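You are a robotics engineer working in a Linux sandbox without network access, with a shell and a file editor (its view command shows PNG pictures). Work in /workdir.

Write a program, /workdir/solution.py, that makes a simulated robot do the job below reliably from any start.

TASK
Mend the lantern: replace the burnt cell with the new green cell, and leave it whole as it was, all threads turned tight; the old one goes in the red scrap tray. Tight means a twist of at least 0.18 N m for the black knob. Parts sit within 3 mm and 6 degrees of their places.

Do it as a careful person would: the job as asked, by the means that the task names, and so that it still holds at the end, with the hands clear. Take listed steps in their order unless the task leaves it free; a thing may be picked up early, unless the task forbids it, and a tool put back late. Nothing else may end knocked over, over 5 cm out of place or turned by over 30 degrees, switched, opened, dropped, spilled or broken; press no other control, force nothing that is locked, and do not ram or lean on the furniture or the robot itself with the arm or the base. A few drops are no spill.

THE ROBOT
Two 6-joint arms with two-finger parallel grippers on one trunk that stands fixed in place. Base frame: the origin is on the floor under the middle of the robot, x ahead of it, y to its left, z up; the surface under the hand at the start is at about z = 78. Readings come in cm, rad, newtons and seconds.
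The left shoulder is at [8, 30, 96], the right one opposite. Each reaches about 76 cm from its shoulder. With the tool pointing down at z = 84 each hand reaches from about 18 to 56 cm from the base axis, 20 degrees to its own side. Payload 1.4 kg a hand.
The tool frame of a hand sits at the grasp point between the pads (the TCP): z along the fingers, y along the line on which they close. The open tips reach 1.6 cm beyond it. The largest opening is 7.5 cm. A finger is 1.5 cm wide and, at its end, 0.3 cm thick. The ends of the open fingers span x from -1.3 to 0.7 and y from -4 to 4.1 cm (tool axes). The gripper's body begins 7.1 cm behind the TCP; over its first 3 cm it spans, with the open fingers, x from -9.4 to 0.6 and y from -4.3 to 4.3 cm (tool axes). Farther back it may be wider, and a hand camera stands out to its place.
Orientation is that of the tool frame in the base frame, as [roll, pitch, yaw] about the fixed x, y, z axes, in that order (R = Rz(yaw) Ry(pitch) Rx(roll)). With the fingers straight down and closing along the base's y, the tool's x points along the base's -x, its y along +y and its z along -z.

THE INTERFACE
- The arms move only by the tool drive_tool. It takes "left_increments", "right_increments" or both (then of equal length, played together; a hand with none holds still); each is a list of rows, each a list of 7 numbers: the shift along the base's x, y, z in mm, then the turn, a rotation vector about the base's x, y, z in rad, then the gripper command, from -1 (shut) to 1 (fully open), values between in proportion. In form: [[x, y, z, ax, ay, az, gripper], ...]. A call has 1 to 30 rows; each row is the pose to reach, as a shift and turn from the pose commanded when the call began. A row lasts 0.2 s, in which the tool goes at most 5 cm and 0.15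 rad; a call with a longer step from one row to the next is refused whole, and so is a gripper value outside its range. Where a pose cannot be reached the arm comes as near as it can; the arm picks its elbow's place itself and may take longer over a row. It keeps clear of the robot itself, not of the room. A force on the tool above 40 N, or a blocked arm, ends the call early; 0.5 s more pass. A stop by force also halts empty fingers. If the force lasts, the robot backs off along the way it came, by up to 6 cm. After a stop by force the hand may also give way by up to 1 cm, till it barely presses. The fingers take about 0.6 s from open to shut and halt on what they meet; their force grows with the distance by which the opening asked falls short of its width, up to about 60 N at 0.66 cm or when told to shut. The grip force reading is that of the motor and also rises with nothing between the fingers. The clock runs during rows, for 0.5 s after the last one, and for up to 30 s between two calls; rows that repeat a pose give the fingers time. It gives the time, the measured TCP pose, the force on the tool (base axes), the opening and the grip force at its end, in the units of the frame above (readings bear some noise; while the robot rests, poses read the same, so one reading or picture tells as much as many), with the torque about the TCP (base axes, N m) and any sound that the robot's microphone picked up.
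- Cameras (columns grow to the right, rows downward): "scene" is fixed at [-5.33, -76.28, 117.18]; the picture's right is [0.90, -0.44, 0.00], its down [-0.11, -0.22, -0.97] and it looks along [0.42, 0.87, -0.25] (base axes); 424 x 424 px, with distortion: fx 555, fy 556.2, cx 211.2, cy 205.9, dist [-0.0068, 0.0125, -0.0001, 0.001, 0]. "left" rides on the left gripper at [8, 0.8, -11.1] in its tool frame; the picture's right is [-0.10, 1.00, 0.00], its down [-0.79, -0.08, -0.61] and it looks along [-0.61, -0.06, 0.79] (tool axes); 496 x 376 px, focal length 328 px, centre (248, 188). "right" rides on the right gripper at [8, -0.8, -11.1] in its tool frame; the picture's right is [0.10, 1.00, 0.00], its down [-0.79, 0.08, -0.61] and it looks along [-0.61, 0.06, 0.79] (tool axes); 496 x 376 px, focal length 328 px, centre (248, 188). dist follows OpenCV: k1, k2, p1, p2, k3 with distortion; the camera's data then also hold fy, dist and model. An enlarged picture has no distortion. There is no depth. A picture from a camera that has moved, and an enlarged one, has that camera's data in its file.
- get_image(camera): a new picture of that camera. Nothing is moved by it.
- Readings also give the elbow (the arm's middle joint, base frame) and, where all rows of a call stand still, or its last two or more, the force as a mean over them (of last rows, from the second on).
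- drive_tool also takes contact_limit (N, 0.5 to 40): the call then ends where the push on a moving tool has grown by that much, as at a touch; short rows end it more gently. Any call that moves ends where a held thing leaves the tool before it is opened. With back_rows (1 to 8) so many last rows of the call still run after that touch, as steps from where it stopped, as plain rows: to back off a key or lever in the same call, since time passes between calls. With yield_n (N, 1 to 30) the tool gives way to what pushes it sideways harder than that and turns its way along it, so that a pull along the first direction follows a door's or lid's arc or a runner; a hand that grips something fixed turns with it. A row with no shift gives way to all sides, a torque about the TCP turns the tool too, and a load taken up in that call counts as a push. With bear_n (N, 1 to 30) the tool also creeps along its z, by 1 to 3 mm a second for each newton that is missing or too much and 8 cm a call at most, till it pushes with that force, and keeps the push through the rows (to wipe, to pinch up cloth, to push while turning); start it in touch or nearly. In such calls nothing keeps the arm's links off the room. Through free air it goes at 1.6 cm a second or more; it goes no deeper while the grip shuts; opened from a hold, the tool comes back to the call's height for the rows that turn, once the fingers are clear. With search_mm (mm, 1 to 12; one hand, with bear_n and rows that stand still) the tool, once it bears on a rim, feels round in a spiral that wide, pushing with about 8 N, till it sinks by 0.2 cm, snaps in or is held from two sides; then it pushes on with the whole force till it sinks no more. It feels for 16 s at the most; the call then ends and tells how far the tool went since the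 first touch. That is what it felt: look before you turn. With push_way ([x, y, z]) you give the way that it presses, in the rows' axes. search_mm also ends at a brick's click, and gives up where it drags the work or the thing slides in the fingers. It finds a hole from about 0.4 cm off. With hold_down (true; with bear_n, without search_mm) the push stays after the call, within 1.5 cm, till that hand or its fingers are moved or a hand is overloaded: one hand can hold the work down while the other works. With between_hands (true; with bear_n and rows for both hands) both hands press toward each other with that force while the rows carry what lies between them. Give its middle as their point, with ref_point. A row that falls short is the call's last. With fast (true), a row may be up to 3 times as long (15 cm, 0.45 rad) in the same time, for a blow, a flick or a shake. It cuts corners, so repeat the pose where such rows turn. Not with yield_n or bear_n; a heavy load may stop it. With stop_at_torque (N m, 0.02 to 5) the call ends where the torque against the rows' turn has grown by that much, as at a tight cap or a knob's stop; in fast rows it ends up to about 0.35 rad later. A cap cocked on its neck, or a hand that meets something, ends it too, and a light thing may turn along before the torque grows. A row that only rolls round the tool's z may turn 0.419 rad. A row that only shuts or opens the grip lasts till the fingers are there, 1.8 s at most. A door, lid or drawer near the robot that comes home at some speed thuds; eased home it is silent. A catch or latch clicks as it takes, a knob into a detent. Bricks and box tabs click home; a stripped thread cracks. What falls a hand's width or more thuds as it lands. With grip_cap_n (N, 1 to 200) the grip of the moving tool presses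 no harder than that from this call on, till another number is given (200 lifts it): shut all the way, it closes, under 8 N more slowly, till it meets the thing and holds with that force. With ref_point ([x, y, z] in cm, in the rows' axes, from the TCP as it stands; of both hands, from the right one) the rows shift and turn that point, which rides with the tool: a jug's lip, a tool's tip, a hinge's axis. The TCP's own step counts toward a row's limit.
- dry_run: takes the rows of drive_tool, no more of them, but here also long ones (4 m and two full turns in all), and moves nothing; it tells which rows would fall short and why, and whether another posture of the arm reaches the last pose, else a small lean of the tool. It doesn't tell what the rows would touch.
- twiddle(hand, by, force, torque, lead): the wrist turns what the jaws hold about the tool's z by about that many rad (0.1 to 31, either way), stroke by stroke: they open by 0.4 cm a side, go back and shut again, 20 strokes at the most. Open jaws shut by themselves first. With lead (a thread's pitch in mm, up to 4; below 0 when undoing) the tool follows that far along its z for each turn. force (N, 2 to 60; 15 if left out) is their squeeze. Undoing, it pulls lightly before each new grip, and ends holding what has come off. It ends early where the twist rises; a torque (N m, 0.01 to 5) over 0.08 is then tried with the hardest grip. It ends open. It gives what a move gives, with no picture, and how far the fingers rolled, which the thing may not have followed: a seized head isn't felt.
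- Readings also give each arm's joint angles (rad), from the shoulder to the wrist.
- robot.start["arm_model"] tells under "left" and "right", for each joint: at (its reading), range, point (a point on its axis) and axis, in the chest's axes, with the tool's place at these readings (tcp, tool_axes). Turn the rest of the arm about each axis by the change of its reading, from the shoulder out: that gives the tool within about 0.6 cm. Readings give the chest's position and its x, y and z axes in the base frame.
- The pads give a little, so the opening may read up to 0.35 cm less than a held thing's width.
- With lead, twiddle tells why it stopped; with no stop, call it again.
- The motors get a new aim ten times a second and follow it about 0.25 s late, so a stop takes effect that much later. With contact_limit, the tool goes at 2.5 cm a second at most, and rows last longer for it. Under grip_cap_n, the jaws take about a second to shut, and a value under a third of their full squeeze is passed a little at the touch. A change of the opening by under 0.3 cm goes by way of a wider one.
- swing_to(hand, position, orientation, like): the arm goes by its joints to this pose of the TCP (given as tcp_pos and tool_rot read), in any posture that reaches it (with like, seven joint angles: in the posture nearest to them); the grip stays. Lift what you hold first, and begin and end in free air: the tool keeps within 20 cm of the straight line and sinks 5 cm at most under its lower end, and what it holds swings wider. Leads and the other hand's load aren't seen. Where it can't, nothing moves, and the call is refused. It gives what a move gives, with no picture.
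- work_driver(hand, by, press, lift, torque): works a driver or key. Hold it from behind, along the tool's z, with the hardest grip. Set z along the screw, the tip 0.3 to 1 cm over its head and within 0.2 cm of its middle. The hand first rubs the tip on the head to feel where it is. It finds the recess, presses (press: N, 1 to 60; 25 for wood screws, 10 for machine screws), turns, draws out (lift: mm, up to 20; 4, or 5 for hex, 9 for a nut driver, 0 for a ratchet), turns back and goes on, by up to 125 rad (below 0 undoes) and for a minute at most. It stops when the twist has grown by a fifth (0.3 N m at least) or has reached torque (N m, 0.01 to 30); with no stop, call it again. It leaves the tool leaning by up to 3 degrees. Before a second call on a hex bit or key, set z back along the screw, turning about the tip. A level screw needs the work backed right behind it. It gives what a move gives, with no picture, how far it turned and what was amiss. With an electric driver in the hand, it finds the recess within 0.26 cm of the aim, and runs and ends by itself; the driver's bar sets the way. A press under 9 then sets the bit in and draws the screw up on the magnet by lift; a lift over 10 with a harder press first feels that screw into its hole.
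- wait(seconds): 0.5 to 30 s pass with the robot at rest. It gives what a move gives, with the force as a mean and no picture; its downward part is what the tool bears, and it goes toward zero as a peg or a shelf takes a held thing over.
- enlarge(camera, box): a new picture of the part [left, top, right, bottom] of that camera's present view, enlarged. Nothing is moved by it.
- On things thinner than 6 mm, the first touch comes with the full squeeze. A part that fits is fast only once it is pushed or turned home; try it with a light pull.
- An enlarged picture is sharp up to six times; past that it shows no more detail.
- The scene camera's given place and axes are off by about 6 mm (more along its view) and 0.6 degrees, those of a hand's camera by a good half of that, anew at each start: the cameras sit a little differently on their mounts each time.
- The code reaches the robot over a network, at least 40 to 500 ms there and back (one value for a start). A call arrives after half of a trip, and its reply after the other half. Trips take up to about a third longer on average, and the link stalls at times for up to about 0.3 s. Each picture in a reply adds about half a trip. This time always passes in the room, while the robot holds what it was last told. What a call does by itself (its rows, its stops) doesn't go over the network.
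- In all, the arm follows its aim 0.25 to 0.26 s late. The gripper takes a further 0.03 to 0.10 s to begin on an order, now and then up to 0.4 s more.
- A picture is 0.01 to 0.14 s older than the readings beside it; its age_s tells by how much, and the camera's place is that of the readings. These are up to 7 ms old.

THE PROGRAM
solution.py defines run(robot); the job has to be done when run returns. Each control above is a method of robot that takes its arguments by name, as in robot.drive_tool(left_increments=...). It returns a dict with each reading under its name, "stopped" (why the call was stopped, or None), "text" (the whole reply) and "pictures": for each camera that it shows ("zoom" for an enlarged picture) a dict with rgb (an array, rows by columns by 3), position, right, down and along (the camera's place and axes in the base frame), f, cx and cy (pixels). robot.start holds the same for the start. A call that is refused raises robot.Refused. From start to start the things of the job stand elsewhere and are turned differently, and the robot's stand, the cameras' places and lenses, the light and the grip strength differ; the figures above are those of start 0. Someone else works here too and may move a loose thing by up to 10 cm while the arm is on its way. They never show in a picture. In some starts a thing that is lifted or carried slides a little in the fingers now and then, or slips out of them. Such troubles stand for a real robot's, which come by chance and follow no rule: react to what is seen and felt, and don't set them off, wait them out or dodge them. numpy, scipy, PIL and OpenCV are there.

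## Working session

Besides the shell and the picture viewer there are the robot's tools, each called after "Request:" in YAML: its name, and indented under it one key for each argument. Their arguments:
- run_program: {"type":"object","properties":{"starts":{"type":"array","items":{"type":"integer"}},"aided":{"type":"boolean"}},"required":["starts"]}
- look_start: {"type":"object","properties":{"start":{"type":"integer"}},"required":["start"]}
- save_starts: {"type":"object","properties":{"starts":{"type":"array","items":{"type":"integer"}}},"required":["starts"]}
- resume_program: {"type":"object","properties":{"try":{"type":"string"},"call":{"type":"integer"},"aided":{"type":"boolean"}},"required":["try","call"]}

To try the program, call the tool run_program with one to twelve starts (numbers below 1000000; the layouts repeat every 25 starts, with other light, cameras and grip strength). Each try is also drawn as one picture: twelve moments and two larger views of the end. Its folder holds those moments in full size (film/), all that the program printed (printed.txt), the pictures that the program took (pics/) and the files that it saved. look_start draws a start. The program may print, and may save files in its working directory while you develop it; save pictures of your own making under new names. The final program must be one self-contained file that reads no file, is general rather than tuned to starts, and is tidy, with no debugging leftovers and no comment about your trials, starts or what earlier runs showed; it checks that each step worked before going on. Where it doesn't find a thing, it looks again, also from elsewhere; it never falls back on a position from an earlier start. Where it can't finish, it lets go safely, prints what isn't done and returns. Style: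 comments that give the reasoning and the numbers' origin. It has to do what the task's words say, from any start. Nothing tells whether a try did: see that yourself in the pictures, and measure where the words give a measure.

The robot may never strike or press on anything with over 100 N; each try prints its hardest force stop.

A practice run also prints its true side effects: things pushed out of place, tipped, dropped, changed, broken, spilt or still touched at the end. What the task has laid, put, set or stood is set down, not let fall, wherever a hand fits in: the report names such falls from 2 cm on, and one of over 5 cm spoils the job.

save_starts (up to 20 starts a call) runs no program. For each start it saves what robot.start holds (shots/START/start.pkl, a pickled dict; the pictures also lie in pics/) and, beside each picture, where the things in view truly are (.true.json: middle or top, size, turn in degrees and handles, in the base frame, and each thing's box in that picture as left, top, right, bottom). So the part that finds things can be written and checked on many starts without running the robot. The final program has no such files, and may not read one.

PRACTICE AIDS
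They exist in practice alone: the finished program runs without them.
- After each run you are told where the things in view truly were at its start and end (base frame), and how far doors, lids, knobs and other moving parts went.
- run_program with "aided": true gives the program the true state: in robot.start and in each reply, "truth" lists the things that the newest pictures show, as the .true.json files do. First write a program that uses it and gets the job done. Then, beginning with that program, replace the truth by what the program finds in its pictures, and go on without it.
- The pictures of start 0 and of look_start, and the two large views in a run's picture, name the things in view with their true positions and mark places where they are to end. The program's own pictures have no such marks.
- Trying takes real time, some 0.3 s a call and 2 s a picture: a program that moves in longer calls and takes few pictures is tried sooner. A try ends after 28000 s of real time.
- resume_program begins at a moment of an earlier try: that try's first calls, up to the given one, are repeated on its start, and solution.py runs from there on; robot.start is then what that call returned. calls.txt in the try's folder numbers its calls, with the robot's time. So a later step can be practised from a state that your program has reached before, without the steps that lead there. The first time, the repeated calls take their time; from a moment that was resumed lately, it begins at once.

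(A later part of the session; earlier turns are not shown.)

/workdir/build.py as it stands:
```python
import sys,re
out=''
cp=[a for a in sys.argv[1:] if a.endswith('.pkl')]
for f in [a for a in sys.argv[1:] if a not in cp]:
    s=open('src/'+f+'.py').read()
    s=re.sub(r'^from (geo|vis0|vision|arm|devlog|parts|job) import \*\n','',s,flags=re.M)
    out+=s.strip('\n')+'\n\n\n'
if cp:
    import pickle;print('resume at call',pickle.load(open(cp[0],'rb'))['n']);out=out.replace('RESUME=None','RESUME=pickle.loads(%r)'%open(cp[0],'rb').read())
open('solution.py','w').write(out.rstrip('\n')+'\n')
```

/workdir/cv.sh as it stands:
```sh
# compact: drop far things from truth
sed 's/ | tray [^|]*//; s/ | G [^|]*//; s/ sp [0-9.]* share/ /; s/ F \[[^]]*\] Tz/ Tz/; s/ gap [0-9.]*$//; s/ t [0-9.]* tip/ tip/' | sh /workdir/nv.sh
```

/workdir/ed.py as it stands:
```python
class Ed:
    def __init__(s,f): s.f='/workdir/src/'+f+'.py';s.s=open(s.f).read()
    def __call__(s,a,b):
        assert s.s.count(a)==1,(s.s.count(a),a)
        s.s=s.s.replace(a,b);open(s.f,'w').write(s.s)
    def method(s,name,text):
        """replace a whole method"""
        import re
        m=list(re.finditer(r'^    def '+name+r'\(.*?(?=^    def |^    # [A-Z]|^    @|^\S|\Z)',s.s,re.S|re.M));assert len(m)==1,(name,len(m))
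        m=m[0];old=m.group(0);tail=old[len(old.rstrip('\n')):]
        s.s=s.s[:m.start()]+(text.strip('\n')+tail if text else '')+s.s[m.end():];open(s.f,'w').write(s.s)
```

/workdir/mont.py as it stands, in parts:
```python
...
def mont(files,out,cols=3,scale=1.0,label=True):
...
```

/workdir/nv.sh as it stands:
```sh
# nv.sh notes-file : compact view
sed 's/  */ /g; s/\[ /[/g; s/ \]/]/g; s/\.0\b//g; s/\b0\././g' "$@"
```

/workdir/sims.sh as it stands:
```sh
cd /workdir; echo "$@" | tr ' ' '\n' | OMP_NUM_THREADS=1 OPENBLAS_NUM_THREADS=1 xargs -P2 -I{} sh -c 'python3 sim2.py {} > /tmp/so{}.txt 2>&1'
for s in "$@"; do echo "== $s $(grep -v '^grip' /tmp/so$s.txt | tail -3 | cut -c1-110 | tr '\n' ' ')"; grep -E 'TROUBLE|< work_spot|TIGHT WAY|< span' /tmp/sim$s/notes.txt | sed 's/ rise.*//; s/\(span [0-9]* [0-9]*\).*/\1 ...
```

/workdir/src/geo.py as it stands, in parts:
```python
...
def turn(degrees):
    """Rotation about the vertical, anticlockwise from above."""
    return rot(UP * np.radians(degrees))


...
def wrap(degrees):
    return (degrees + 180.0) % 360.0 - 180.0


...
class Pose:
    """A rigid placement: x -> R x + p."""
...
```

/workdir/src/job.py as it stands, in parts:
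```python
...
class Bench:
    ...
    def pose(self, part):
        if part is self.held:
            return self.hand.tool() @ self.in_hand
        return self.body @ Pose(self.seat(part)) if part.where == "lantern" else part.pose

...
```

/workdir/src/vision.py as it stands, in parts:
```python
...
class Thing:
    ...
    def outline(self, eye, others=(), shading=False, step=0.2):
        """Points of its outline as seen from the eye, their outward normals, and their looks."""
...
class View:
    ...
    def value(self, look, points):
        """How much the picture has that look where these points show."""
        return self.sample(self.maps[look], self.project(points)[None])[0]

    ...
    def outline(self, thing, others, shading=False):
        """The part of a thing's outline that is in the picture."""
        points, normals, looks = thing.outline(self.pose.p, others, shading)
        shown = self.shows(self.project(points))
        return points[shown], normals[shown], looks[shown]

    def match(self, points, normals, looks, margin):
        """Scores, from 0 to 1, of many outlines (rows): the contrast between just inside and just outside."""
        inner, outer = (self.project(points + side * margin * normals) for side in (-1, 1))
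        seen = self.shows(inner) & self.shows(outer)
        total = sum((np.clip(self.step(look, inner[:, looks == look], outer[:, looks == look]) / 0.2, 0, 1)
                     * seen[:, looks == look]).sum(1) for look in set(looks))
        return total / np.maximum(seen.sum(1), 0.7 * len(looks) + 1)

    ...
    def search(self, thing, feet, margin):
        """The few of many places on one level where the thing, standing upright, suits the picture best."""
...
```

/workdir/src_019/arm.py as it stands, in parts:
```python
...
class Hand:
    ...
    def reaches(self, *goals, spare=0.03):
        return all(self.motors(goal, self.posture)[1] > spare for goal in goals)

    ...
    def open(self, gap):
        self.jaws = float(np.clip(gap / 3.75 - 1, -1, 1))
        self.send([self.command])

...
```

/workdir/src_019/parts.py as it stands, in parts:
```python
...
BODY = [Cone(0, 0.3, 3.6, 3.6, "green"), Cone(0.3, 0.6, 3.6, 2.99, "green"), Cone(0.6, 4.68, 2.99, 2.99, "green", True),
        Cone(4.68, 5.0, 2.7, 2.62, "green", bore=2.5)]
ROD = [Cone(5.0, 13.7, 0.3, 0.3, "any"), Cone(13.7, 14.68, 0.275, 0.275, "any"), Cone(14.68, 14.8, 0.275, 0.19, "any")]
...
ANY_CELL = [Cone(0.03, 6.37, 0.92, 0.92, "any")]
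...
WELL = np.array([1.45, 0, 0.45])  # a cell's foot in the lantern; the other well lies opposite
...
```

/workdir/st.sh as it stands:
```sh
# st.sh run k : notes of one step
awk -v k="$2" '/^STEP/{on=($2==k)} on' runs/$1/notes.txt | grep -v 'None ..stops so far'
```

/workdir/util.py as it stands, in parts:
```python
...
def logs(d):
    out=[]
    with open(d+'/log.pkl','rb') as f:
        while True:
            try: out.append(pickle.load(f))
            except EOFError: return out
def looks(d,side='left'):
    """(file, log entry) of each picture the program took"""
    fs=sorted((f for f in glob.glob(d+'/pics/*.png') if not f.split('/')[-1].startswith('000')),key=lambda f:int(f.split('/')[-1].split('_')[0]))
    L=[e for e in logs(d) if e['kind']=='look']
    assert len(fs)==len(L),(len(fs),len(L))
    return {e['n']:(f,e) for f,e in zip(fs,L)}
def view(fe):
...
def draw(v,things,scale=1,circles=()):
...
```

```bash
cd /workdir && for x in 77:7 84:7 85:8 76:11; do s=${x%:*}; k=${x#*:}; echo "=== $x"; sh st.sh 019_start$s $k | sh cv.sh | sed 's/||.*//' | grep -B9 -A7 -m1 TROUBLE | cut -c1-140; done | head -c 7000
```

```text
=== 77:7
STEP 7 scrap call 234 t 421.2 real 714
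 mv 235 tip [29.9 25.47 13.64] err [-.07 .09 -.05] [-. .1 -.2] P 0 Tz .08
 fit 236 lantern .86 foot [41.04 21.95 .12] tilt [-.6 .1] moved [.06 .07 .12]
 = rel head 5 
 < see_button True rise 2234
 fit 237 lantern .77 foot [41.01 21.96 .13] tilt [-.3 .1] moved [-.02 .01 .13]
 = rel head 5 
 ## TROUBLE the burnt cell cannot be told from the good one
 > free_hand
 mv 240 tip [25.03 26.63 17.78] err [-.06 -.01 .09] [.1 -.1 -.] P 0 Tz .03
 > take_stock
 mv 241 tip [30.32 25.33 14.12] err [.27 -.02 .44] [-.2 -.8 -.3] P 0 Tz -.03
 fit 242 lantern .85 foot [40.93 21.93 .14] tilt [-.5 .2] moved [-.12 -.02 .14]
 = rel head 5 
 < see_button True rise 2234
=== 84:7
STEP 7 scrap call 211 t 451.5 real 740
 mv 212 tip [28.8 25.56 14.15] err [.07 .11 .23] [-.2 -.3 .5] P 0 Tz -.04
 fit 213 lantern .84 foot [39.9 22.38 .11] tilt [-.6 .2] moved [.05 .07 .11]
 = rel head 6 
 < see_button True rise 2203
 fit 214 lantern .77 foot [39.86 22.4 .13] tilt [-.3 .1] moved [-.03 .01 .13]
 = rel head 6 
 ## TROUBLE the burnt cell cannot be told from the good one
 > free_hand
 mv 217 tip [24.05 26.81 18.39] err [.02 .2 .13] [.1 -.7 .] P 0 Tz .05
 > take_stock
 mv 218 tip [28.85 25.58 13.72] err [.09 .08 -.24] [.2 . -.2] P 0 Tz -.06
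 fit 219 lantern .85 foot [39.84 22.35 .12] tilt [-.4 .1] moved [-.05 -.04 .12]
 = rel head 6 
 < see_button True rise 2203
=== 85:8
 mv 256 tip [50.91 23.71 5.16] err [.02 .09 -.06] [-.1 . .] P 0 Tz .03
 shut 20 1.75 17
 > lift
 mv 258 tip [49.01 21.17 8.64] err [-.14 -. -.41] [.1 .7 -.] P 0 Tz -.07
 fit 259 new cell .85 foot [49.18 21.47 3.71] tilt [.7 .6] moved [. .05 -.01]
 fit 259 new cell 1.00 foot [49.14 21.42 3.82] tilt [-1.1 -1.5] moved [-.14 -.11 .09]
 = held [2.64 .02 5.93] pitch -2.1 
 > insert new cell 1.9
 > line_up new cell 1.9 0
 ## TROUBLE the left arm cannot reach [48.8 20.9 104.4]
 > free_hand
 > lift
 mv 261 tip [47.08 18.82 8.69] err [-.02 .05 -.26] [-.1 .6 .1] P 0 Tz -.06
 fit 262 new cell .95 foot [47.12 19.08 3.89] tilt [-.3 -1.5] moved [-.03 . .01]
 fit 262 new cell .97 foot [47.13 19.09 3.87] tilt [-.2 -1.4] moved [-.02 .02 -.]
 = held [2.65 .06 5.91] pitch -2.1 
 > take_stock
=== 76:11
 fit 347 hat .75 foot [37.57 27.22 16.19] tilt [.2 .2] moved [.02 -.01 -.01]
 = held [1.07 .02 3.11] pitch -.1 
 fit 348 lantern .98 foot [43.31 25.69 -.02] tilt [-. .2] moved [-.02 .11 -.02]
 = rel [-5.73 1.46 16.22] head -0 
 mv 349 tip [40.09 26.61 17.21] err [-.19 -.06 -.27] [.1 .5 .1] P 0 Tz -.06
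 fit 350 lantern .91 foot [43.22 25.75 .01] tilt [. .2] moved [-.08 .04 .01]
 = rel [-3.03 .82 15.6] head -0 
 mv 351 tip [43.1 25.9 17.14] err [-.04 .1 -.08] [.2 -.1 -.] P 0 Tz -.04
 fit 352 lantern .00 foot [43.23 25.77 .] tilt [. .] moved [. . .]
 ## TROUBLE the lantern isn't where it was
 mv 353 tip [43.18 25.89 17.27] err [.04 .11 .05] [.2 -.1 .1] P 0 Tz -.03
 mv 354 tip [43.03 25.89 17.11] err [-.1 .07 -.1] [.2 .3 .1] P 0 Tz .01
 mv 355 tip [43.01 25.87 17.1] err [-.11 .05 -.12] [.1 .3 .] P 0 Tz .01
 mv 356 tip [43.1 25.87 17.04] err [-.03 .07 .23] [.1 .1 .] P 0 Tz 0
 mv 357 tip [43.19 25.83 15.13] err [.07 .06 .01] [.1 .2 -.] P .5 Tz -.03
 fit 358 lantern .91 foot [43.21 25.82 .03] tilt [-. -.] moved [-.01 .05 .03]
 = rel [.09 .01 13.49] head -0 
```

```bash
cd /workdir && cat t18.py util.py | head -70; for s in 77 84; do sh st.sh 019_start$s 7 | grep -E 'see_wells|TROUBLE|fit .*lantern sp 0.2' | cut -c1-120; done; sh st.sh 019_start85 8 | sh cv.sh | sed 's/||.*//' | cut -c1-140 | sed -n '1,4p;22,50p'
```

```text
from util import *
from job import *
def job_at(run,k):
    cp=pickle.load(open(f'runs/{run}/cp_{k}.pkl','rb'));st=cp['start'];st['pictures']['left']['rgb']=np.zeros((376,496,3),np.uint8)
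    class R: start=st
    j=Job(R);P={p.name:p for p in j.parts}
    for o,d in[(j.hand,cp['hand']),(j,cp['job'])]+list(zip(j.parts,cp['parts'])):
        for a,v in d.items(): a=='home' or setattr(o,a,(v[1],Pose(*v[2:])) if v[0]=='A' else Pose(*v[1:]) if v[0]=='P' else P[v[1]] if v[0]=='N' else v[1])
    return j
if __name__=='__main__':
  for s in (25,31,37,42,36):
    j=job_at(f'017_start{s}',3);h=j.hand
    print(s,h.shoulder,j.body.p,apart(j.body.p,h.shoulder).round(1),np.degrees(h.chain.range[[3,5]]).round(0).tolist(),np.degrees(h.errors[:11]).round(1))
    for lean in(10,15):
      for side in(-1,1):
        q=h.posture
        for yaw in range(0,125,5):
            q,sp=h.motors(j.pinch(j.body(UP*15.5),side*yaw,lean),q)
            if sp<.1: print('   ',lean,side*yaw,round(sp,2),np.degrees(q).round(0),end='');break
      print()
import sys,json,glob,pickle,numpy as np
sys.path.insert(0,'/workdir/src')
from PIL import Image
from mont import mont
np.set_printoptions(precision=2,suppress=True,linewidth=200)
def load(f):
    p=json.load(open(f[:-4]+'.json'));p['rgb']=np.array(Image.open(f).convert('RGB'));return p
def logs(d):
    out=[]
    with open(d+'/log.pkl','rb') as f:
        while True:
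            try: out.append(pickle.load(f))
            except EOFError: return out
def looks(d,side='left'):
    """(file, log entry) of each picture the program took"""
    fs=sorted((f for f in glob.glob(d+'/pics/*.png') if not f.split('/')[-1].startswith('000')),key=lambda f:int(f.split('/')[-1].split('_')[0]))
    L=[e for e in logs(d) if e['kind']=='look']
    assert len(fs)==len(L),(len(fs),len(L))
    return {e['n']:(f,e) for f,e in zip(fs,L)}
def view(fe):
    import cv2
    from vision import View,Pose
    f,e=fe;v=View(load(f));v.pose=Pose(*e['pose']);tool=Pose(*e['tool']);g=e['r'][e['side']+'_finger_gap']/2
    for side in (-1, 1):
        o=np.array([(0.8, g - 0.15, 1.8), (-1, g - 0.15, 1.6), (0.8, g + 0.4, 1.8), (0.9, g - 0.2, -6), (0.9, g + 3.2, -6), (-9, g - 0.2, -6)])
        cv2.fillConvexPoly(v.covered, cv2.convexHull(v.project(tool(o*[1, side, 1])).round().astype(np.int32)), 1)
    cv2.fillConvexPoly(v.covered, cv2.convexHull(v.project(tool([(x, y, -6) for x in (0.9, -9.4) for y in (-7, 7)])).round().astype(np.int32)), 1)
    v.tool=tool;return v
def draw(v,things,scale=1,circles=()):
    import cv2
    im=cv2.resize(np.clip(v.rgb*1.2,0,255).astype(np.uint8),None,fx=scale,fy=scale,interpolation=cv2.INTER_CUBIC)
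    for t in things:
        if not any(c.look for c in t.cones): continue
        lk,uv,ways,_=pix(v,t,[o for o in things if o is not t])
        if not len(uv): continue
        off,st=v.edges(uv,ways,lk,2.5)
        for u,g in zip(uv,(np.abs(off)<1.3)&(st>.07)): cv2.circle(im,tuple(((u+.5)*scale-.5).round().astype(int).tolist()),1,(255,255,0) if g else (255,0,0),-1)
    for pose,r,z in circles:
        a=np.linspace(0,6.283,48)
        for u in v.project(pose(np.c_[r*np.cos(a),r*np.sin(a),0*a+z])): cv2.circle(im,tuple(((u+.5)*scale-.5).round().astype(int).tolist()),1,(255,0,255),-1)
    return im

def pix(v,t,others=()):
    p,n,lk=v.outline(t,others,True);w=(n@v.pose.R)[:,:2];f=np.linalg.norm(w,axis=1)
    return lk,v.project(p),w/f[:,None],v.f[0]/((p-v.pose.p)@v.pose.axis)/f
    fit 237 lantern sp 0.2 share 0.77 foot [41.01 21.96  0.13] tilt [-0.3  0.1] moved [-0.02  0.01  0.13]
 ## TROUBLE the burnt cell cannot be told from the good one
    fit 245 lantern sp 0.2 share 0.76 foot [40.95 21.93  0.14] tilt [-0.2  0.1] moved [-0.01  0.01  0.14]
  < see_wells 268 rise 2234
    fit 263 lantern sp 0.2 share 0.86 foot [39.94 22.21  0.11] tilt [ 0.1 -0. ] moved [-0.02  0.02  0.11]
  < see_wells 268 rise 2234
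    fit 214 lantern sp 0.2 share 0.77 foot [39.86 22.4   0.13] tilt [-0.3  0.1] moved [-0.03  0.01  0.13]
 ## TROUBLE the burnt cell cannot be told from the good one
    fit 222 lantern sp 0.2 share 0.75 foot [39.85 22.37  0.13] tilt [-0.3  0. ] moved [-0.02 -0.    0.13]
  < see_wells 268 rise 2203
    fit 241 lantern sp 0.2 share 0.89 foot [38.91 22.57  0.07] tilt [ 0.1 -0. ] moved [-0.   -0.01  0.07]
  < see_wells 268 rise 2203
STEP 8 load call 250 t 463.1 real 749
 > fetch new cell 30
 < way_in (60, 30) new cell [51.67 23.91 78.71] [30, 36, 42, 48, 54] rise 2237
 > take new cell 60 30
 > lift
 mv 261 tip [47.08 18.82 8.69] err [-.02 .05 -.26] [-.1 .6 .1] P 0 Tz -.06
 fit 262 new cell .95 foot [47.12 19.08 3.89] tilt [-.3 -1.5] moved [-.03 . .01]
 fit 262 new cell .97 foot [47.13 19.09 3.87] tilt [-.2 -1.4] moved [-.02 .02 -.]
 = held [2.65 .06 5.91] pitch -2.1 
 > take_stock
 mv 263 tip [34.95 26.68 19.01] err [-.21 -.03 .19] [.1 -.4 .] P 0 Tz .1
 fit 264 lantern .85 foot [42.41 25.73 .14] tilt [-.1 -.] moved [-.08 .1 .14]
 = rel [-.11 -7.17 14.07] head -97 
 < see_button False rise 2237
 > fetch new cell 30
 > insert new cell 1.8
 > line_up new cell 1.8 0
 mv 265 tip [34.72 26.38 11.02] err [-.05 .04 -.2] [.3 .5 .] P 0 Tz -.06
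 fit 266 new cell .88 foot [34.74 26.41 6.24] tilt [.3 -.1] moved [-.06 -.05 .03]
 fit 266 new cell .88 foot [34.71 26.41 6.27] tilt [-. -.1] moved [-.11 -.04 .07]
 = held [2.67 -.01 5.86] pitch -2.4 
 fit 267 lantern .87 foot [42.45 25.77 .12] tilt [-.1 -.1] moved [.11 .02 .12]
 = rel [.29 -7.72 6.13] head -97 
 mv 268 tip [37.87 26.07 10.81] err [-.08 -.06 -.18] [.3 .4 -.1] P 0 Tz .07
 fit 269 lantern .87 foot [42.44 25.7 .07] tilt [-. -.1] moved [-. -.07 .07]
 = rel [.13 -4.58 5.97] head -97 
 mv 270 tip [40.91 25.85 10.57] err [-.04 .05 -.08] [-.1 . .1] P 0 Tz .05
 fit 271 lantern .85 foot [42.37 25.68 .1] tilt [.1 -.] moved [-.06 -.01 .1]
 = rel [-. -1.44 5.69] head -97 
 mv 272 tip [40.98 25.87 10.84] err [.07 .09 .16] [.1 -.4 .1] P 0 Tz -.01
 mv 273 tip [40.91 25.85 10.71] err [.01 .06 .03] [. -.1 .1] P 0 Tz .02
 mv 274 tip [40.74 25.86 10.17] err [-.15 .06 -.11] [.1 .3 .1] P 0 Tz -.01
 mv 275 tip [40.87 25.83 8.61] err [-.03 .04 .03] [. . .1] P .5 Tz .01
```

```bash
cd /workdir && cat > t22.py <<'E'
from util import *
from job import *
import re
ims=[]
for d in sorted(glob.glob('runs/01[89]_start*')):
    L=open(d+'/notes.txt').read().split('\n');lk=looks(d);fits=[e for e in logs(d) if e['kind']=='fit']
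    for i,l in enumerate(L):
        if '< see_wells' in l or 'cannot be told' in l:
            n=int(re.search(r'fit (\d+)',L[i-2])[1]);f=[e for e in fits if e['n']==n][-1]
            view_=view(lk[n]);body=Pose(*f['found']);lantern=Thing('l',BODY+ROD,body)
            def pair(degrees): return [Thing("cell", ANY_CELL, body @ Pose(turn(degrees + k) @ WELL)) for k in (0, 180)]
            def score(degrees):
                a, b = pair(degrees)
                points, normals, looks_ = map(np.concatenate, zip(view_.outline(a, [lantern, b], True),view_.outline(b, [lantern, a], True)))
                return view_.match(points[None], normals[None], looks_, 0.12)[0]
            sc=np.array([score(a) for a in range(0,180,4)]);best=4*sc.argmax()
            rim = [turn(a) @ [0.72, 0, 6.4] for a in range(0, 360, 20)]
            green = [np.median(view_.value("green", cell.pose(rim))) for cell in pair(best)]
            far=np.abs(wrap(2*(np.arange(0,180,4)-best)))/2>25
            print(d[5:],n,best,'score %.2f other %.2f'%(sc.max(),sc[far].max()),np.round(green,2),'FAIL'*('told' in l))
            if 'told' in l: ims.append(draw(view_,[lantern]+pair(best),1,[(c.pose,.72,6.4) for c in pair(best)]))
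mont(ims,'m.png',2,1.2)
E
python3 t22.py | head -60
```

```text
018_start54 214 92 score 0.73 other 0.56 [0.36 0.01] 
018_start54 232 88 score 0.70 other 0.50 [0.32 0.01] 
018_start55 230 88 score 0.70 other 0.52 [0.28 0.01] 
018_start55 248 88 score 0.70 other 0.51 [0.28 0.01] 
018_start57 193 88 score 0.79 other 0.69 [0.36 0.02] 
018_start57 211 92 score 0.69 other 0.50 [0.38 0.02] 
018_start61 220 84 score 0.72 other 0.51 [ 0.26 -0.01] 
018_start61 238 92 score 0.70 other 0.54 [ 0.31 -0.01] 
018_start63 209 88 score 0.83 other 0.51 [ 0.27 -0.01] 
018_start63 228 88 score 0.69 other 0.48 [ 0.26 -0.01] 
018_start65 233 88 score 0.75 other 0.55 [ 0.36 -0.01] 
018_start65 251 88 score 0.67 other 0.51 [ 0.37 -0.01] 
018_start66 221 84 score 0.88 other 0.60 [ 0.31 -0.01] 
018_start66 238 92 score 0.67 other 0.50 [ 0.33 -0.01] 
018_start68 223 84 score 0.75 other 0.58 [0.29 0.  ] 
018_start68 242 84 score 0.68 other 0.53 [0.32 0.  ] 
018_start69 242 84 score 0.77 other 0.51 [0.31 0.01] 
018_start69 261 84 score 0.69 other 0.50 [0.27 0.01] 
018_start70 219 92 score 0.74 other 0.57 [0.35 0.03] 
018_start70 237 88 score 0.69 other 0.51 [0.34 0.03] 
018_start71 238 88 score 0.71 other 0.56 [ 0.3 -0. ] 
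018_start71 256 92 score 0.69 other 0.53 [0.31 0.  ] 
019_start76 216 84 score 0.80 other 0.71 [0.38 0.01] 
019_start76 234 88 score 0.72 other 0.56 [0.39 0.01] 
019_start77 237 80 score 0.72 other 0.56 [0.02 0.  ] FAIL
019_start77 245 88 score 0.72 other 0.55 [0.32 0.01] 
019_start77 263 88 score 0.71 other 0.52 [0.32 0.01] 
019_start78 195 92 score 0.79 other 0.66 [ 0.38 -0.  ] 
019_start78 213 88 score 0.69 other 0.50 [0.28 0.  ] 
019_start81 196 88 score 0.77 other 0.67 [0.36 0.01] 
019_start81 215 92 score 0.72 other 0.51 [0.36 0.01] 
019_start83 192 88 score 0.78 other 0.65 [ 0.35 -0.01] 
019_start83 212 88 score 0.69 other 0.48 [ 0.36 -0.01] 
019_start84 214 80 score 0.75 other 0.57 [ 0.03 -0.  ] FAIL
019_start84 222 88 score 0.76 other 0.58 [ 0.32 -0.  ] 
019_start84 241 88 score 0.68 other 0.52 [ 0.33 -0.  ] 
019_start85 207 92 score 0.83 other 0.66 [0.39 0.  ] 
019_start85 224 96 score 0.74 other 0.51 [0.39 0.  ] 
019_start89 224 84 score 0.80 other 0.54 [ 0.32 -0.03] 
019_start89 241 88 score 0.67 other 0.51 [ 0.31 -0.03] 
019_start89 274 80 score 0.69 other 0.50 [ 0.33 -0.04] 
019_start92 206 88 score 0.86 other 0.65 [0.36 0.  ] 
019_start92 226 92 score 0.80 other 0.55 [0.37 0.  ] 
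019_start97 220 84 score 0.72 other 0.55 [ 0.2 -0. ] 
019_start97 239 92 score 0.68 other 0.52 [0.31 0.  ] 
019_start98 232 88 score 0.72 other 0.54 [ 0.28 -0.01] 
019_start98 251 88 score 0.70 other 0.54 [ 0.3  -0.01] 
019_start99 229 92 score 0.72 other 0.54 [ 0.3 -0. ] 
019_start99 246 92 score 0.70 other 0.52 [ 0.32 -0.01] 
```

View /workdir/m.png

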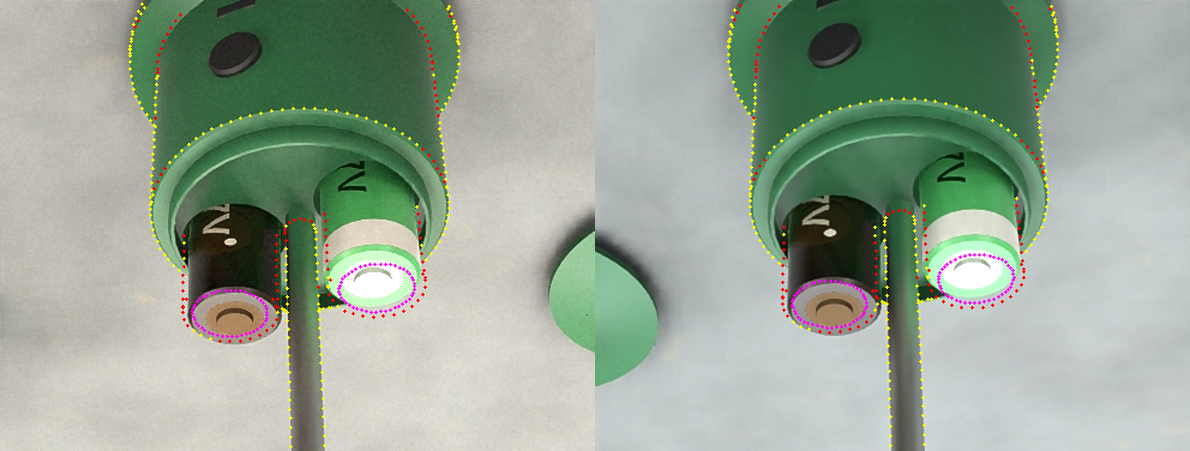

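```bash
cd /workdir && python3 - <<'E'
s=open('t22.py').read()
s=s.replace('''            far=''','''            rim2=[turn(a) @ [r, 0, 6.4] for a in range(0, 360, 20) for r in (0.7,0.85)]
            g2=[np.percentile(view_.value("green", cell.pose(rim2)),75) for cell in pair(best)];dk=[np.median(view_.value("dark", cell.pose(rim2))) for cell in pair(best)]
            R.append((*g2,dk[1]-dk[0]))
            far=''').replace("            print(d[5:]","            0 and print(d[5:]").replace('ims=[]','ims=[];R=[]').replace("mont(ims,'m.png',2,1.2)","R=np.array(R);print(np.sort(R[:,0])[:6],np.sort(R[:,1])[-6:],np.sort(R[:,0]-R[:,1])[:6],np.sort(R[:,2])[:6])")
open('t23.py','w').write(s)
E
python3 t23.py
```

```text
[0.31 0.31 0.31 0.32 0.32 0.32] [0.04 0.04 0.04 0.04 0.05 0.05] [0.29 0.29 0.3  0.3  0.31 0.31] [0.17 0.17 0.18 0.18 0.19 0.2 ]
```

```bash
cd /workdir && python3 - <<'E'
from ed import Ed
r=Ed('job')
r('''        rim = [turn(a) @ [0.72, 0, 6.4] for a in range(0, 360, 20)]
        green = [np.median(view.value("green", cell.pose(rim))) for cell in pair(best)]
        if score(best) < 0.55 or abs(green[0] - green[1]) < 0.08:
''','''        # Glare and the terminal take up much of a top, so its greenest quarter counts: 0.3, against 0.05.
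        rim = [turn(a) @ [r, 0, 6.4] for a in range(0, 360, 20) for r in (0.7, 0.85)]
        green = [np.percentile(view.value("green", cell.pose(rim)), 75) for cell in pair(best)]
        if score(best) < 0.55 or abs(green[0] - green[1]) < 0.12:
''')
r("self.in_hand).yaw), -20, 20)","self.in_hand).yaw), -60, 60)")
r("self.hand.reaches(*tools[2::3], spare=-1)","self.hand.reaches(*way, *tools[2::3], spare=-1)")
r("for tries in range(5):","for tries in range(6):")
E
python3 build.py geo vision parts arm job dev && sh sims.sh 4 19 | cut -c1-400
```

```text
== 4 The lantern is mended. t 1034.7 cpu 50 turns -0.06 [{'name': 'black knob', 'centre': [48.1, 15.2, 92.6], 'yaw': 0}, {'name': 'lantern 
 < work_spot [42. 29. 78.8]; < span 50 15; < span 85 15; < span 45 15;
== 19 The lantern is mended. t 1003.5 cpu 47 turns -0.06 [{'name': 'black knob', 'centre': [48.0, 15.1, 92.6], 'yaw': 0}, {'name': 'lantern 
 < work_spot [39. 12. 78.8]; < span 55 15; < span 80 15; < span 50 15;
```

Request:
run_program:
  starts: [125,129,130,133,134,135,138,139,140,142,143,144]
  aided: true

```text
start 125: the program ran to its end; ended at 761 s after 499 calls; force stops 0; side effects: none; picture: runs/021_start125/film.png
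truly, at the start (base frame, cm): green cell middle [31.6, -0.4, 82.0], turned 160.0 degrees; light tower middle [43.5, 15.0, 86.9], turned -90.0 degrees; lantern globe middle [43.5, 15.0, 88.5], turned -90.0 degrees; lantern hat middle [43.5, 15.0, 91.4], turned -90.0 degrees; black knob middle [43.5, 15.0, 93.4], turned -90.0 degrees; red scrap tray top [42.5, -13.5, 79.2], turned -90.0 degrees; lantern body middle [43.5, 15.0, 86.2], turned -90.0 degrees; grey rework board middle [42.5, 15.0, 79.5], turned -90.0 degrees; battery lead middle [42.5, -45.6, 79.0], turned to -0.0 degrees (shut 0.0, open 110.0); battery lead middle [43.4, -45.8, 79.1], turned to 0.0 degrees (shut 0.0, open 110.0); red scrap tray middle [42.5, -13.5, 80.5], turned -90.0 degrees; driver board middle [41.2, -48.2, 78.6], turned to -0.0 degrees (shut 0.0, open 170.0); battery middle [50.1, -48.0, 79.3], turned 3.0 degrees; driver board middle [47.7, -50.2, 78.6], turned to 0.0 degrees (shut 0.0, open 170.0); battery middle [54.7, -48.0, 79.3], turned 6.0 degrees; battery tray middle [46.5, -55.0, 79.1], turned -90.0 degrees
truly, at the end (base frame, cm): light tower middle [41.7, 17.3, 86.9], turned -41.0 degrees; lantern globe middle [40.7, 17.5, 88.7], turned -40.0 degrees; lantern hat middle [41.6, 17.3, 92.0], turned -88.0 degrees; black knob middle [39.4, 4.1, 79.6], turned -162.0 degrees; burnt cell middle [44.4, -15.1, 82.4], turned 129.0 degrees; red scrap tray top [42.5, -13.5, 79.2], turned -90.0 degrees; battery middle [33.8, -48.0, 79.3], turned -4.0 degrees; lantern body middle [41.7, 17.3, 86.2], turned -89.0 degrees; driver board middle [35.9, -50.0, 78.6], turned to -0.0 degrees (shut 0.0, open 170.0); driver board middle [41.2, -48.2, 78.6], turned to -0.0 degrees (shut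 0.0, open 170.0); grey rework board middle [42.5, 15.0, 79.5], turned -90.0 degrees; battery middle [43.7, -50.4, 79.3], turned 174.0 degrees; driver board middle [33.2, -59.8, 78.6], turned to -0.0 degrees (shut 0.0, open 170.0); battery middle [35.9, -61.6, 79.3], turned -173.0 degrees; driver board middle [47.7, -50.2, 78.6], turned to 0.0 degrees (shut 0.0, open 170.0); battery middle [50.1, -48.0, 79.3], turned 3.0 degrees
truly, parts that move: battery lead turns from 0 (shut) to 110 (open) degrees: -0 at the start, -0 to -0 on the way, -0 at the end; battery lead turns from 0 (shut) to 110 (open) degrees: 0 at the start, 0 to 0 on the way, 0 at the end; driver board turns from 0 (shut) to 170 (open) degrees: -0 at the start, -0 to -0 on the way, -0 at the end; driver board turns from 0 (shut) to 170 (open) degrees: 0 at the start, 0 to 0 on the way, 0 at the end; driver board turns from 0 (shut) to 170 (open) degrees: -0 at the start, -0 to -0 on the way, -0 at the end; green press button slides from 0 (shut) to 5 (open) mm: -0 at the start, -0 to -0 on the way, -0 at the end; driver board turns from 0 (shut) to 170 (open) degrees: -0 at the start, -0 to -0 on the way, -0 at the end; driver board turns from 0 (shut) to 170 (open) degrees: -0 at the start, -0 to -0 on the way, -0 at the end
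Gave up: the lantern isn't where it was. Not done: put on the hat, screw the knob tight, stand the lantern as it stood, take the hand away.

start 129: the program ran to its end; ended at 931 s after 532 calls; force stops 0; side effects: none; picture: runs/021_start129/film.png
truly, at the start (base frame, cm): green cell middle [38.6, 15.9, 82.0], turned 54.0 degrees; light tower middle [48.5, 15.0, 86.9], turned -90.0 degrees; lantern globe middle [48.5, 15.0, 88.5], turned -90.0 degrees; lantern hat middle [48.5, 15.0, 91.4], turned -90.0 degrees; black knob middle [48.5, 15.0, 93.4], turned -90.0 degrees; red scrap tray top [53.6, -4.7, 79.2], turned 77.0 degrees; lantern body middle [48.5, 15.0, 86.2], turned -90.0 degrees; grey rework board middle [47.5, 15.0, 79.5], turned -90.0 degrees; battery lead middle [47.5, -45.6, 79.0], turned to -0.0 degrees (shut 0.0, open 110.0); battery lead middle [46.9, -46.1, 78.9], turned to 0.0 degrees (shut 0.0, open 110.0); battery middle [38.8, -48.0, 79.3], turned -4.0 degrees; battery lead middle [48.8, -46.6, 79.3], turned to 0.0 degrees (shut 0.0, open 110.0); driver board middle [46.2, -48.2, 78.6], turned to -0.0 degrees (shut 0.0, open 170.0); battery middle [48.7, -50.4, 79.3], turned 174.0 degrees; battery middle [55.1, -48.0, 79.3], turned 3.0 degrees; driver board middle [52.7, -50.2, 78.6], turned to 0.0 degrees (shut 0.0, open 170.0)
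truly, at the end (base frame, cm): light tower middle [47.6, 14.9, 86.9], turned -86.0 degrees; lantern globe middle [47.6, 14.9, 88.5], turned -86.0 degrees; lantern hat middle [47.6, 14.9, 91.4], turned -85.0 degrees; black knob middle [47.6, 14.9, 93.4], turned -154.0 degrees; burnt cell middle [54.1, -5.0, 82.4], turned 148.0 degrees; red scrap tray top [53.6, -4.7, 79.2], turned 77.0 degrees; battery middle [38.8, -48.0, 79.3], turned -4.0 degrees; driver board middle [40.9, -50.0, 78.6], turned to -0.0 degrees (shut 0.0, open 170.0); lantern body middle [47.6, 14.9, 86.2], turned -89.0 degrees; driver board middle [46.2, -48.2, 78.6], turned to -0.0 degrees (shut 0.0, open 170.0); grey rework board middle [47.5, 15.0, 79.5], turned -90.0 degrees; driver board middle [38.2, -59.8, 78.6], turned to -0.0 degrees (shut 0.0, open 170.0); battery middle [48.7, -50.4, 79.3], turned 174.0 degrees; battery middle [40.9, -61.6, 79.3], turned -173.0 degrees; battery middle [46.3, -59.2, 79.3], turned 9.0 degrees; driver board middle [52.7, -50.2, 78.6], turned to 0.0 degrees (shut 0.0, open 170.0)
truly, parts that move: battery lead turns from 0 (shut) to 110 (open) degrees: -0 at the start, -0 to -0 on the way, -0 at the end; battery lead turns from 0 (shut) to 110 (open) degrees: 0 at the start, 0 to 0 on the way, 0 at the end; battery lead turns from 0 (shut) to 110 (open) degrees: 0 at the start, 0 to 0 on the way, 0 at the end; driver board turns from 0 (shut) to 170 (open) degrees: -0 at the start, -0 to -0 on the way, -0 at the end; driver board turns from 0 (shut) to 170 (open) degrees: 0 at the start, 0 to 0 on the way, 0 at the end; driver board turns from 0 (shut) to 170 (open) degrees: -0 at the start, -0 to -0 on the way, -0 at the end; driver board turns from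 0 (shut) to 170 (open) degrees: -0 at the start, -0 to -0 on the way, -0 at the end; green press button slides from 0 (shut) to 5 (open) mm: -0 at the start, -0 to -0 on the way, -0 at the end
The lantern is mended.

start 130: the program ran to its end; ended at 1046 s after 591 calls; force stops 0; side effects: ln body tipped; ln body on the floor; ln cell1 on the floor; ln cell2 on the floor; ln tower on the floor; ln globe on the floor; picture: runs/021_start130/film.png
truly, at the start (base frame, cm): green cell middle [51.9, -13.7, 82.0], turned -141.0 degrees; light tower middle [48.5, 5.0, 86.9], turned -90.0 degrees; lantern globe middle [48.5, 5.0, 88.5], turned -90.0 degrees; lantern hat middle [48.5, 5.0, 91.4], turned -90.0 degrees; black knob middle [48.5, 5.0, 93.4], turned -90.0 degrees; red scrap tray top [47.5, -23.5, 79.2], turned -90.0 degrees; red scrap tray middle [47.5, -23.5, 80.5], turned -90.0 degrees; lantern body middle [48.5, 5.0, 86.2], turned -90.0 degrees; grey rework board middle [47.5, 5.0, 79.5], turned -90.0 degrees; battery middle [55.1, -58.0, 79.3], turned 3.0 degrees; battery middle [59.7, -58.0, 79.3], turned 6.0 degrees; thin nylon block middle [75.5, -37.8, 84.0], turned -78.0 degrees; battery tray middle [51.5, -65.0, 79.1], turned -90.0 degrees; driver board middle [62.6, -59.8, 78.6], turned to -0.0 degrees (shut 0.0, open 170.0); lantern leaflet middle [72.5, 5.0, 91.3], turned -90.0 degrees
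truly, at the end (base frame, cm): light tower middle [15.4, 31.9, 3.4], turned -94.0 degrees; lantern globe middle [13.8, 32.0, 3.4], turned -96.0 degrees; lantern hat middle [10.8, 32.3, 3.5], turned -97.0 degrees; black knob middle [8.8, 32.4, 3.4], turned 83.0 degrees; burnt cell middle [47.6, -24.0, 82.4], turned 130.0 degrees; red scrap tray top [47.5, -23.5, 79.2], turned -90.0 degrees; red scrap tray middle [47.5, -23.5, 80.5], turned -90.0 degrees; battery middle [38.8, -58.0, 79.3], turned -4.0 degrees; driver board middle [40.9, -60.0, 78.6], turned to -0.0 degrees (shut 0.0, open 170.0); grey rework board middle [47.5, 5.0, 79.5], turned -90.0 degrees; driver board middle [38.2, -69.8, 78.6], turned to -0.0 degrees (shut 0.0, open 170.0); battery middle [55.1, -58.0, 79.3], turned 3.0 degrees; battery middle [40.9, -71.6, 79.3], turned -173.0 degrees; battery middle [46.3, -69.2, 79.3], turned 9.0 degrees
truly, parts that move: driver board turns from 0 (shut) to 170 (open) degrees: -0 at the start, -0 to -0 on the way, 0 at the end; driver board turns from 0 (shut) to 170 (open) degrees: -0 at the start, -0 to -0 on the way, -0 at the end; driver board turns from 0 (shut) to 170 (open) degrees: -0 at the start, -0 to -0 on the way, -0 at the end; driver board turns from 0 (shut) to 170 (open) degrees: 0 at the start, 0 to 0 on the way, 0 at the end; green press button slides from 0 (shut) to 5 (open) mm: -0 at the start, -0 to -0 on the way, -0 at the end; driver board turns from 0 (shut) to 170 (open) degrees: -0 at the start, -0 to -0 on the way, -0 at the end
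Gave up: the arm was stopped: out of reach. Not done: screw the knob tight, stand the lantern as it stood, take the hand away.

start 133: the program ran to its end; ended at 864 s after 484 calls; force stops 0; side effects: none; picture: runs/021_start133/film.png
truly, at the start (base frame, cm): green cell middle [38.1, 2.2, 82.0], turned 16.0 degrees; light tower middle [43.5, 20.0, 86.9], turned -90.0 degrees; lantern globe middle [43.5, 20.0, 88.5], turned -90.0 degrees; lantern hat middle [43.5, 20.0, 91.4], turned -90.0 degrees; black knob middle [43.5, 20.0, 93.4], turned -90.0 degrees; red scrap tray top [42.5, -8.5, 79.2], turned -90.0 degrees; lantern body middle [43.5, 20.0, 86.2], turned -90.0 degrees; battery lead middle [42.5, -40.6, 79.0], turned to -0.0 degrees (shut 0.0, open 110.0); battery lead middle [43.4, -40.8, 79.1], turned to 0.0 degrees (shut 0.0, open 110.0); grey rework board middle [42.5, 20.0, 79.5], turned -90.0 degrees; battery lead middle [41.9, -41.1, 78.9], turned to 0.0 degrees (shut 0.0, open 110.0); battery lead middle [43.8, -41.6, 79.3], turned to 0.0 degrees (shut 0.0, open 110.0); driver board middle [41.2, -43.2, 78.6], turned to -0.0 degrees (shut 0.0, open 170.0); battery middle [33.8, -43.0, 79.3], turned -4.0 degrees; battery middle [43.7, -45.4, 79.3], turned 174.0 degrees; driver board middle [35.9, -45.0, 78.6], turned to -0.0 degrees (shut 0.0, open 170.0)
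truly, at the end (base frame, cm): light tower middle [42.4, 20.3, 86.9], turned -91.0 degrees; lantern globe middle [42.4, 20.3, 88.5], turned -91.0 degrees; lantern hat middle [42.4, 20.3, 91.4], turned -91.0 degrees; black knob middle [42.4, 20.3, 93.4], turned -140.0 degrees; burnt cell middle [43.9, -9.6, 82.4], turned 134.0 degrees; red scrap tray top [42.5, -8.5, 79.2], turned -90.0 degrees; battery middle [33.8, -43.0, 79.3], turned -4.0 degrees; driver board middle [35.9, -45.0, 78.6], turned to -0.0 degrees (shut 0.0, open 170.0); lantern body middle [42.4, 20.3, 86.2], turned -89.0 degrees; driver board middle [41.2, -43.2, 78.6], turned to -0.0 degrees (shut 0.0, open 170.0); grey rework board middle [42.5, 20.0, 79.5], turned -90.0 degrees; driver board middle [33.2, -54.8, 78.6], turned to -0.0 degrees (shut 0.0, open 170.0); battery middle [43.7, -45.4, 79.3], turned 174.0 degrees; battery middle [35.9, -56.6, 79.3], turned -173.0 degrees; battery middle [41.3, -54.2, 79.3], turned 9.0 degrees; driver board middle [47.7, -45.2, 78.6], turned to 0.0 degrees (shut 0.0, open 170.0)
truly, parts that move: battery lead turns from 0 (shut) to 110 (open) degrees: -0 at the start, -0 to -0 on the way, -0 at the end; battery lead turns from 0 (shut) to 110 (open) degrees: 0 at the start, 0 to 0 on the way, 0 at the end; battery lead turns from 0 (shut) to 110 (open) degrees: 0 at the start, 0 to 0 on the way, 0 at the end; battery lead turns from 0 (shut) to 110 (open) degrees: 0 at the start, 0 to 0 on the way, 0 at the end; driver board turns from 0 (shut) to 170 (open) degrees: -0 at the start, -0 to -0 on the way, -0 at the end; driver board turns from 0 (shut) to 170 (open) degrees: -0 at the start, -0 to -0 on the way, -0 at the end; green press button slides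 from 0 (shut) to 5 (open) mm: -0 at the start, -0 to -0 on the way, -0 at the end; driver board turns from 0 (shut) to 170 (open) degrees: -0 at the start, -0 to -0 on the way, -0 at the end
The lantern is mended.

start 134: the program ran to its end; ended at 978 s after 524 calls; force stops 0; side effects: ln body was pushed out of place; picture: runs/021_start134/film.png
truly, at the start (base frame, cm): green cell middle [56.7, 2.7, 82.0], turned -61.0 degrees; light tower middle [48.5, 15.0, 86.9], turned -90.0 degrees; lantern globe middle [48.5, 15.0, 88.5], turned -90.0 degrees; lantern hat middle [48.5, 15.0, 91.4], turned -90.0 degrees; black knob middle [48.5, 15.0, 93.4], turned -90.0 degrees; red scrap tray top [47.5, -13.5, 79.2], turned -90.0 degrees; lantern body middle [48.5, 15.0, 86.2], turned -90.0 degrees; grey rework board middle [47.5, 15.0, 79.5], turned -90.0 degrees; battery lead middle [47.5, -45.6, 79.0], turned to -0.0 degrees (shut 0.0, open 110.0); battery lead middle [46.9, -46.1, 78.9], turned to 0.0 degrees (shut 0.0, open 110.0); red scrap tray middle [47.5, -13.5, 80.5], turned -90.0 degrees; battery lead middle [48.8, -46.6, 79.3], turned to 0.0 degrees (shut 0.0, open 110.0); driver board middle [46.2, -48.2, 78.6], turned to -0.0 degrees (shut 0.0, open 170.0); battery middle [48.7, -50.4, 79.3], turned 174.0 degrees; battery middle [55.1, -48.0, 79.3], turned 3.0 degrees; driver board middle [52.7, -50.2, 78.6], turned to 0.0 degrees (shut 0.0, open 170.0)
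truly, at the end (base frame, cm): light tower middle [33.8, 23.1, 86.7], turned -93.0 degrees; lantern globe middle [33.3, 23.1, 88.2], turned -95.0 degrees; lantern hat middle [32.6, 23.1, 91.1], turned -94.0 degrees; black knob middle [32.2, 23.1, 93.4], turned -155.0 degrees; burnt cell middle [48.4, -15.8, 82.4], turned 132.0 degrees; red scrap tray top [47.5, -13.5, 79.2], turned -90.0 degrees; lantern body middle [34.0, 23.1, 86.0], turned -94.0 degrees; battery middle [38.8, -48.0, 79.3], turned -4.0 degrees; driver board middle [40.9, -50.0, 78.6], turned to -0.0 degrees (shut 0.0, open 170.0); driver board middle [46.2, -48.2, 78.6], turned to -0.0 degrees (shut 0.0, open 170.0); driver board middle [38.2, -59.8, 78.6], turned to -0.0 degrees (shut 0.0, open 170.0); battery middle [48.7, -50.4, 79.3], turned 174.0 degrees; grey rework board middle [47.5, 15.0, 79.5], turned -90.0 degrees; battery middle [40.9, -61.6, 79.3], turned -173.0 degrees; battery middle [46.3, -59.2, 79.3], turned 9.0 degrees; driver board middle [52.7, -50.2, 78.6], turned to 0.0 degrees (shut 0.0, open 170.0)
truly, parts that move: battery lead turns from 0 (shut) to 110 (open) degrees: -0 at the start, -0 to -0 on the way, -0 at the end; battery lead turns from 0 (shut) to 110 (open) degrees: 0 at the start, 0 to 0 on the way, 0 at the end; battery lead turns from 0 (shut) to 110 (open) degrees: 0 at the start, 0 to 0 on the way, 0 at the end; driver board turns from 0 (shut) to 170 (open) degrees: -0 at the start, -0 to -0 on the way, -0 at the end; driver board turns from 0 (shut) to 170 (open) degrees: 0 at the start, 0 to 0 on the way, 0 at the end; driver board turns from 0 (shut) to 170 (open) degrees: -0 at the start, -0 to -0 on the way, -0 at the end; green press button slides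 from 0 (shut) to 5 (open) mm: -0 at the start, -0 to -0 on the way, -0 at the end; driver board turns from 0 (shut) to 170 (open) degrees: -0 at the start, -0 to -0 on the way, -0 at the end
Gave up: the arm was stopped: out of reach. Not done: screw the knob tight, stand the lantern as it stood, take the hand away.

start 135: the program ran to its end; ended at 902 s after 523 calls; force stops 0; side effects: none; picture: runs/021_start135/film.png
truly, at the start (base frame, cm): green cell middle [51.5, 23.1, 82.0], turned 165.0 degrees; light tower middle [43.5, 25.0, 86.9], turned -90.0 degrees; lantern globe middle [43.5, 25.0, 88.5], turned -90.0 degrees; lantern hat middle [43.5, 25.0, 91.4], turned -90.0 degrees; black knob middle [43.5, 25.0, 93.4], turned -90.0 degrees; battery lead middle [42.5, -35.6, 79.0], turned to -0.0 degrees (shut 0.0, open 110.0); battery lead middle [41.9, -36.1, 78.9], turned to 0.0 degrees (shut 0.0, open 110.0); driver board middle [41.2, -38.2, 78.6], turned to -0.0 degrees (shut 0.0, open 170.0); battery middle [33.8, -38.0, 79.3], turned -4.0 degrees; battery middle [43.7, -40.4, 79.3], turned 174.0 degrees; driver board middle [35.9, -40.0, 78.6], turned to -0.0 degrees (shut 0.0, open 170.0); lantern body middle [43.5, 25.0, 86.2], turned -90.0 degrees; battery lead middle [35.6, -42.1, 78.9], turned to 0.0 degrees (shut 0.0, open 110.0); battery middle [50.1, -38.0, 79.3], turned 3.0 degrees; driver board middle [47.7, -40.2, 78.6], turned to 0.0 degrees (shut 0.0, open 170.0); battery lead middle [35.1, -42.7, 79.0], turned to -0.0 degrees (shut 0.0, open 110.0)
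truly, at the end (base frame, cm): light tower middle [42.4, 25.3, 86.9], turned -93.0 degrees; lantern globe middle [42.4, 25.3, 88.5], turned -94.0 degrees; lantern hat middle [42.4, 25.2, 91.4], turned -90.0 degrees; black knob middle [42.5, 25.3, 93.4], turned -106.0 degrees; battery middle [33.8, -38.0, 79.3], turned -4.0 degrees; driver board middle [35.9, -40.0, 78.6], turned to -0.0 degrees (shut 0.0, open 170.0); lantern body middle [42.5, 25.3, 86.2], turned -90.0 degrees; driver board middle [33.2, -49.8, 78.6], turned to -0.0 degrees (shut 0.0, open 170.0); driver board middle [41.2, -38.2, 78.6], turned to -0.0 degrees (shut 0.0, open 170.0); grey rework board middle [42.5, 25.0, 79.5], turned -90.0 degrees; battery middle [35.9, -51.6, 79.3], turned -173.0 degrees; battery middle [43.7, -40.4, 79.3], turned 174.0 degrees; battery middle [41.3, -49.2, 79.3], turned 9.0 degrees; driver board middle [47.7, -40.2, 78.6], turned to 0.0 degrees (shut 0.0, open 170.0); battery tray middle [46.5, -45.0, 79.1], turned -90.0 degrees; driver board middle [44.3, -51.0, 78.6], turned to -0.0 degrees (shut 0.0, open 170.0)
truly, parts that move: battery lead turns from 0 (shut) to 110 (open) degrees: -0 at the start, -0 to -0 on the way, -0 at the end; battery lead turns from 0 (shut) to 110 (open) degrees: 0 at the start, 0 to 0 on the way, 0 at the end; driver board turns from 0 (shut) to 170 (open) degrees: -0 at the start, -0 to -0 on the way, -0 at the end; driver board turns from 0 (shut) to 170 (open) degrees: -0 at the start, -0 to -0 on the way, -0 at the end; battery lead turns from 0 (shut) to 110 (open) degrees: 0 at the start, 0 to 0 on the way, 0 at the end; driver board turns from 0 (shut) to 170 (open) degrees: 0 at the start, 0 to 0 on the way, 0 at the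 end; battery lead turns from 0 (shut) to 110 (open) degrees: -0 at the start, -0 to -0 on the way, -0 at the end; driver board turns from 0 (shut) to 170 (open) degrees: -0 at the start, -0 to -0 on the way, -0 at the end
The lantern is mended.

start 138: the program ran to its end; ended at 896 s after 509 calls; force stops 0; side effects: none; picture: runs/021_start138/film.png
truly, at the start (base frame, cm): green cell middle [27.0, 2.0, 82.0], turned -70.0 degrees; light tower middle [38.5, 10.0, 86.9], turned -90.0 degrees; lantern globe middle [38.5, 10.0, 88.5], turned -90.0 degrees; lantern hat middle [38.5, 10.0, 91.4], turned -90.0 degrees; black knob middle [38.5, 10.0, 93.4], turned -90.0 degrees; red scrap tray top [43.1, -9.3, 79.2], turned 154.0 degrees; lantern body middle [38.5, 10.0, 86.2], turned -90.0 degrees; grey rework board middle [37.5, 10.0, 79.5], turned -90.0 degrees; red scrap tray middle [43.1, -9.3, 80.5], turned 154.0 degrees; lantern leaflet middle [62.5, 10.0, 91.3], turned -90.0 degrees; battery tray middle [41.5, -60.0, 79.1], turned -90.0 degrees; empty housing middle [69.0, -52.0, 81.6], turned -90.0 degrees; air hose middle [78.3, -31.6, 91.3]; empty housing middle [73.5, 49.8, 81.2], turned -35.0 degrees; empty housing middle [74.3, 51.0, 81.1], turned -25.0 degrees; empty housing middle [75.0, 52.2, 81.1], turned -31.0 degrees
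truly, at the end (base frame, cm): light tower middle [37.6, 10.5, 86.9], turned -88.0 degrees; lantern globe middle [37.6, 10.5, 88.5], turned -89.0 degrees; lantern hat middle [37.6, 10.5, 91.4], turned -91.0 degrees; black knob middle [37.6, 10.4, 93.4], turned -117.0 degrees; burnt cell middle [43.1, -9.5, 82.4], turned 136.0 degrees; red scrap tray top [43.1, -9.3, 79.2], turned 154.0 degrees; battery middle [28.8, -53.0, 79.3], turned -4.0 degrees; driver board middle [30.9, -55.0, 78.6], turned to -0.0 degrees (shut 0.0, open 170.0); driver board middle [36.2, -53.2, 78.6], turned to -0.0 degrees (shut 0.0, open 170.0); lantern body middle [37.6, 10.4, 86.2], turned -89.0 degrees; battery middle [38.7, -55.4, 79.3], turned 174.0 degrees; grey rework board middle [37.5, 10.0, 79.5], turned -90.0 degrees; battery middle [45.1, -53.0, 79.3], turned 3.0 degrees; driver board middle [42.7, -55.2, 78.6], turned to 0.0 degrees (shut 0.0, open 170.0); driver board middle [28.2, -64.8, 78.6], turned to -0.0 degrees (shut 0.0, open 170.0); battery tray middle [41.5, -60.0, 79.1], turned -90.0 degrees
truly, parts that move: driver board turns from 0 (shut) to 170 (open) degrees: -0 at the start, -0 to -0 on the way, 0 at the end; green press button slides from 0 (shut) to 5 (open) mm: -0 at the start, -0 to -0 on the way, -0 at the end; driver board turns from 0 (shut) to 170 (open) degrees: -0 at the start, -0 to -0 on the way, -0 at the end; driver board turns from 0 (shut) to 170 (open) degrees: -0 at the start, -0 to -0 on the way, -0 at the end; driver board turns from 0 (shut) to 170 (open) degrees: -0 at the start, -0 to -0 on the way, -0 at the end; driver board turns from 0 (shut) to 170 (open) degrees: -0 at the start, -0 to -0 on the way, -0 at the end; driver board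 turns from 0 (shut) to 170 (open) degrees: 0 at the start, 0 to 0 on the way, 0 at the end; driver board turns from 0 (shut) to 170 (open) degrees: -0 at the start, -0 to -0 on the way, -0 at the end
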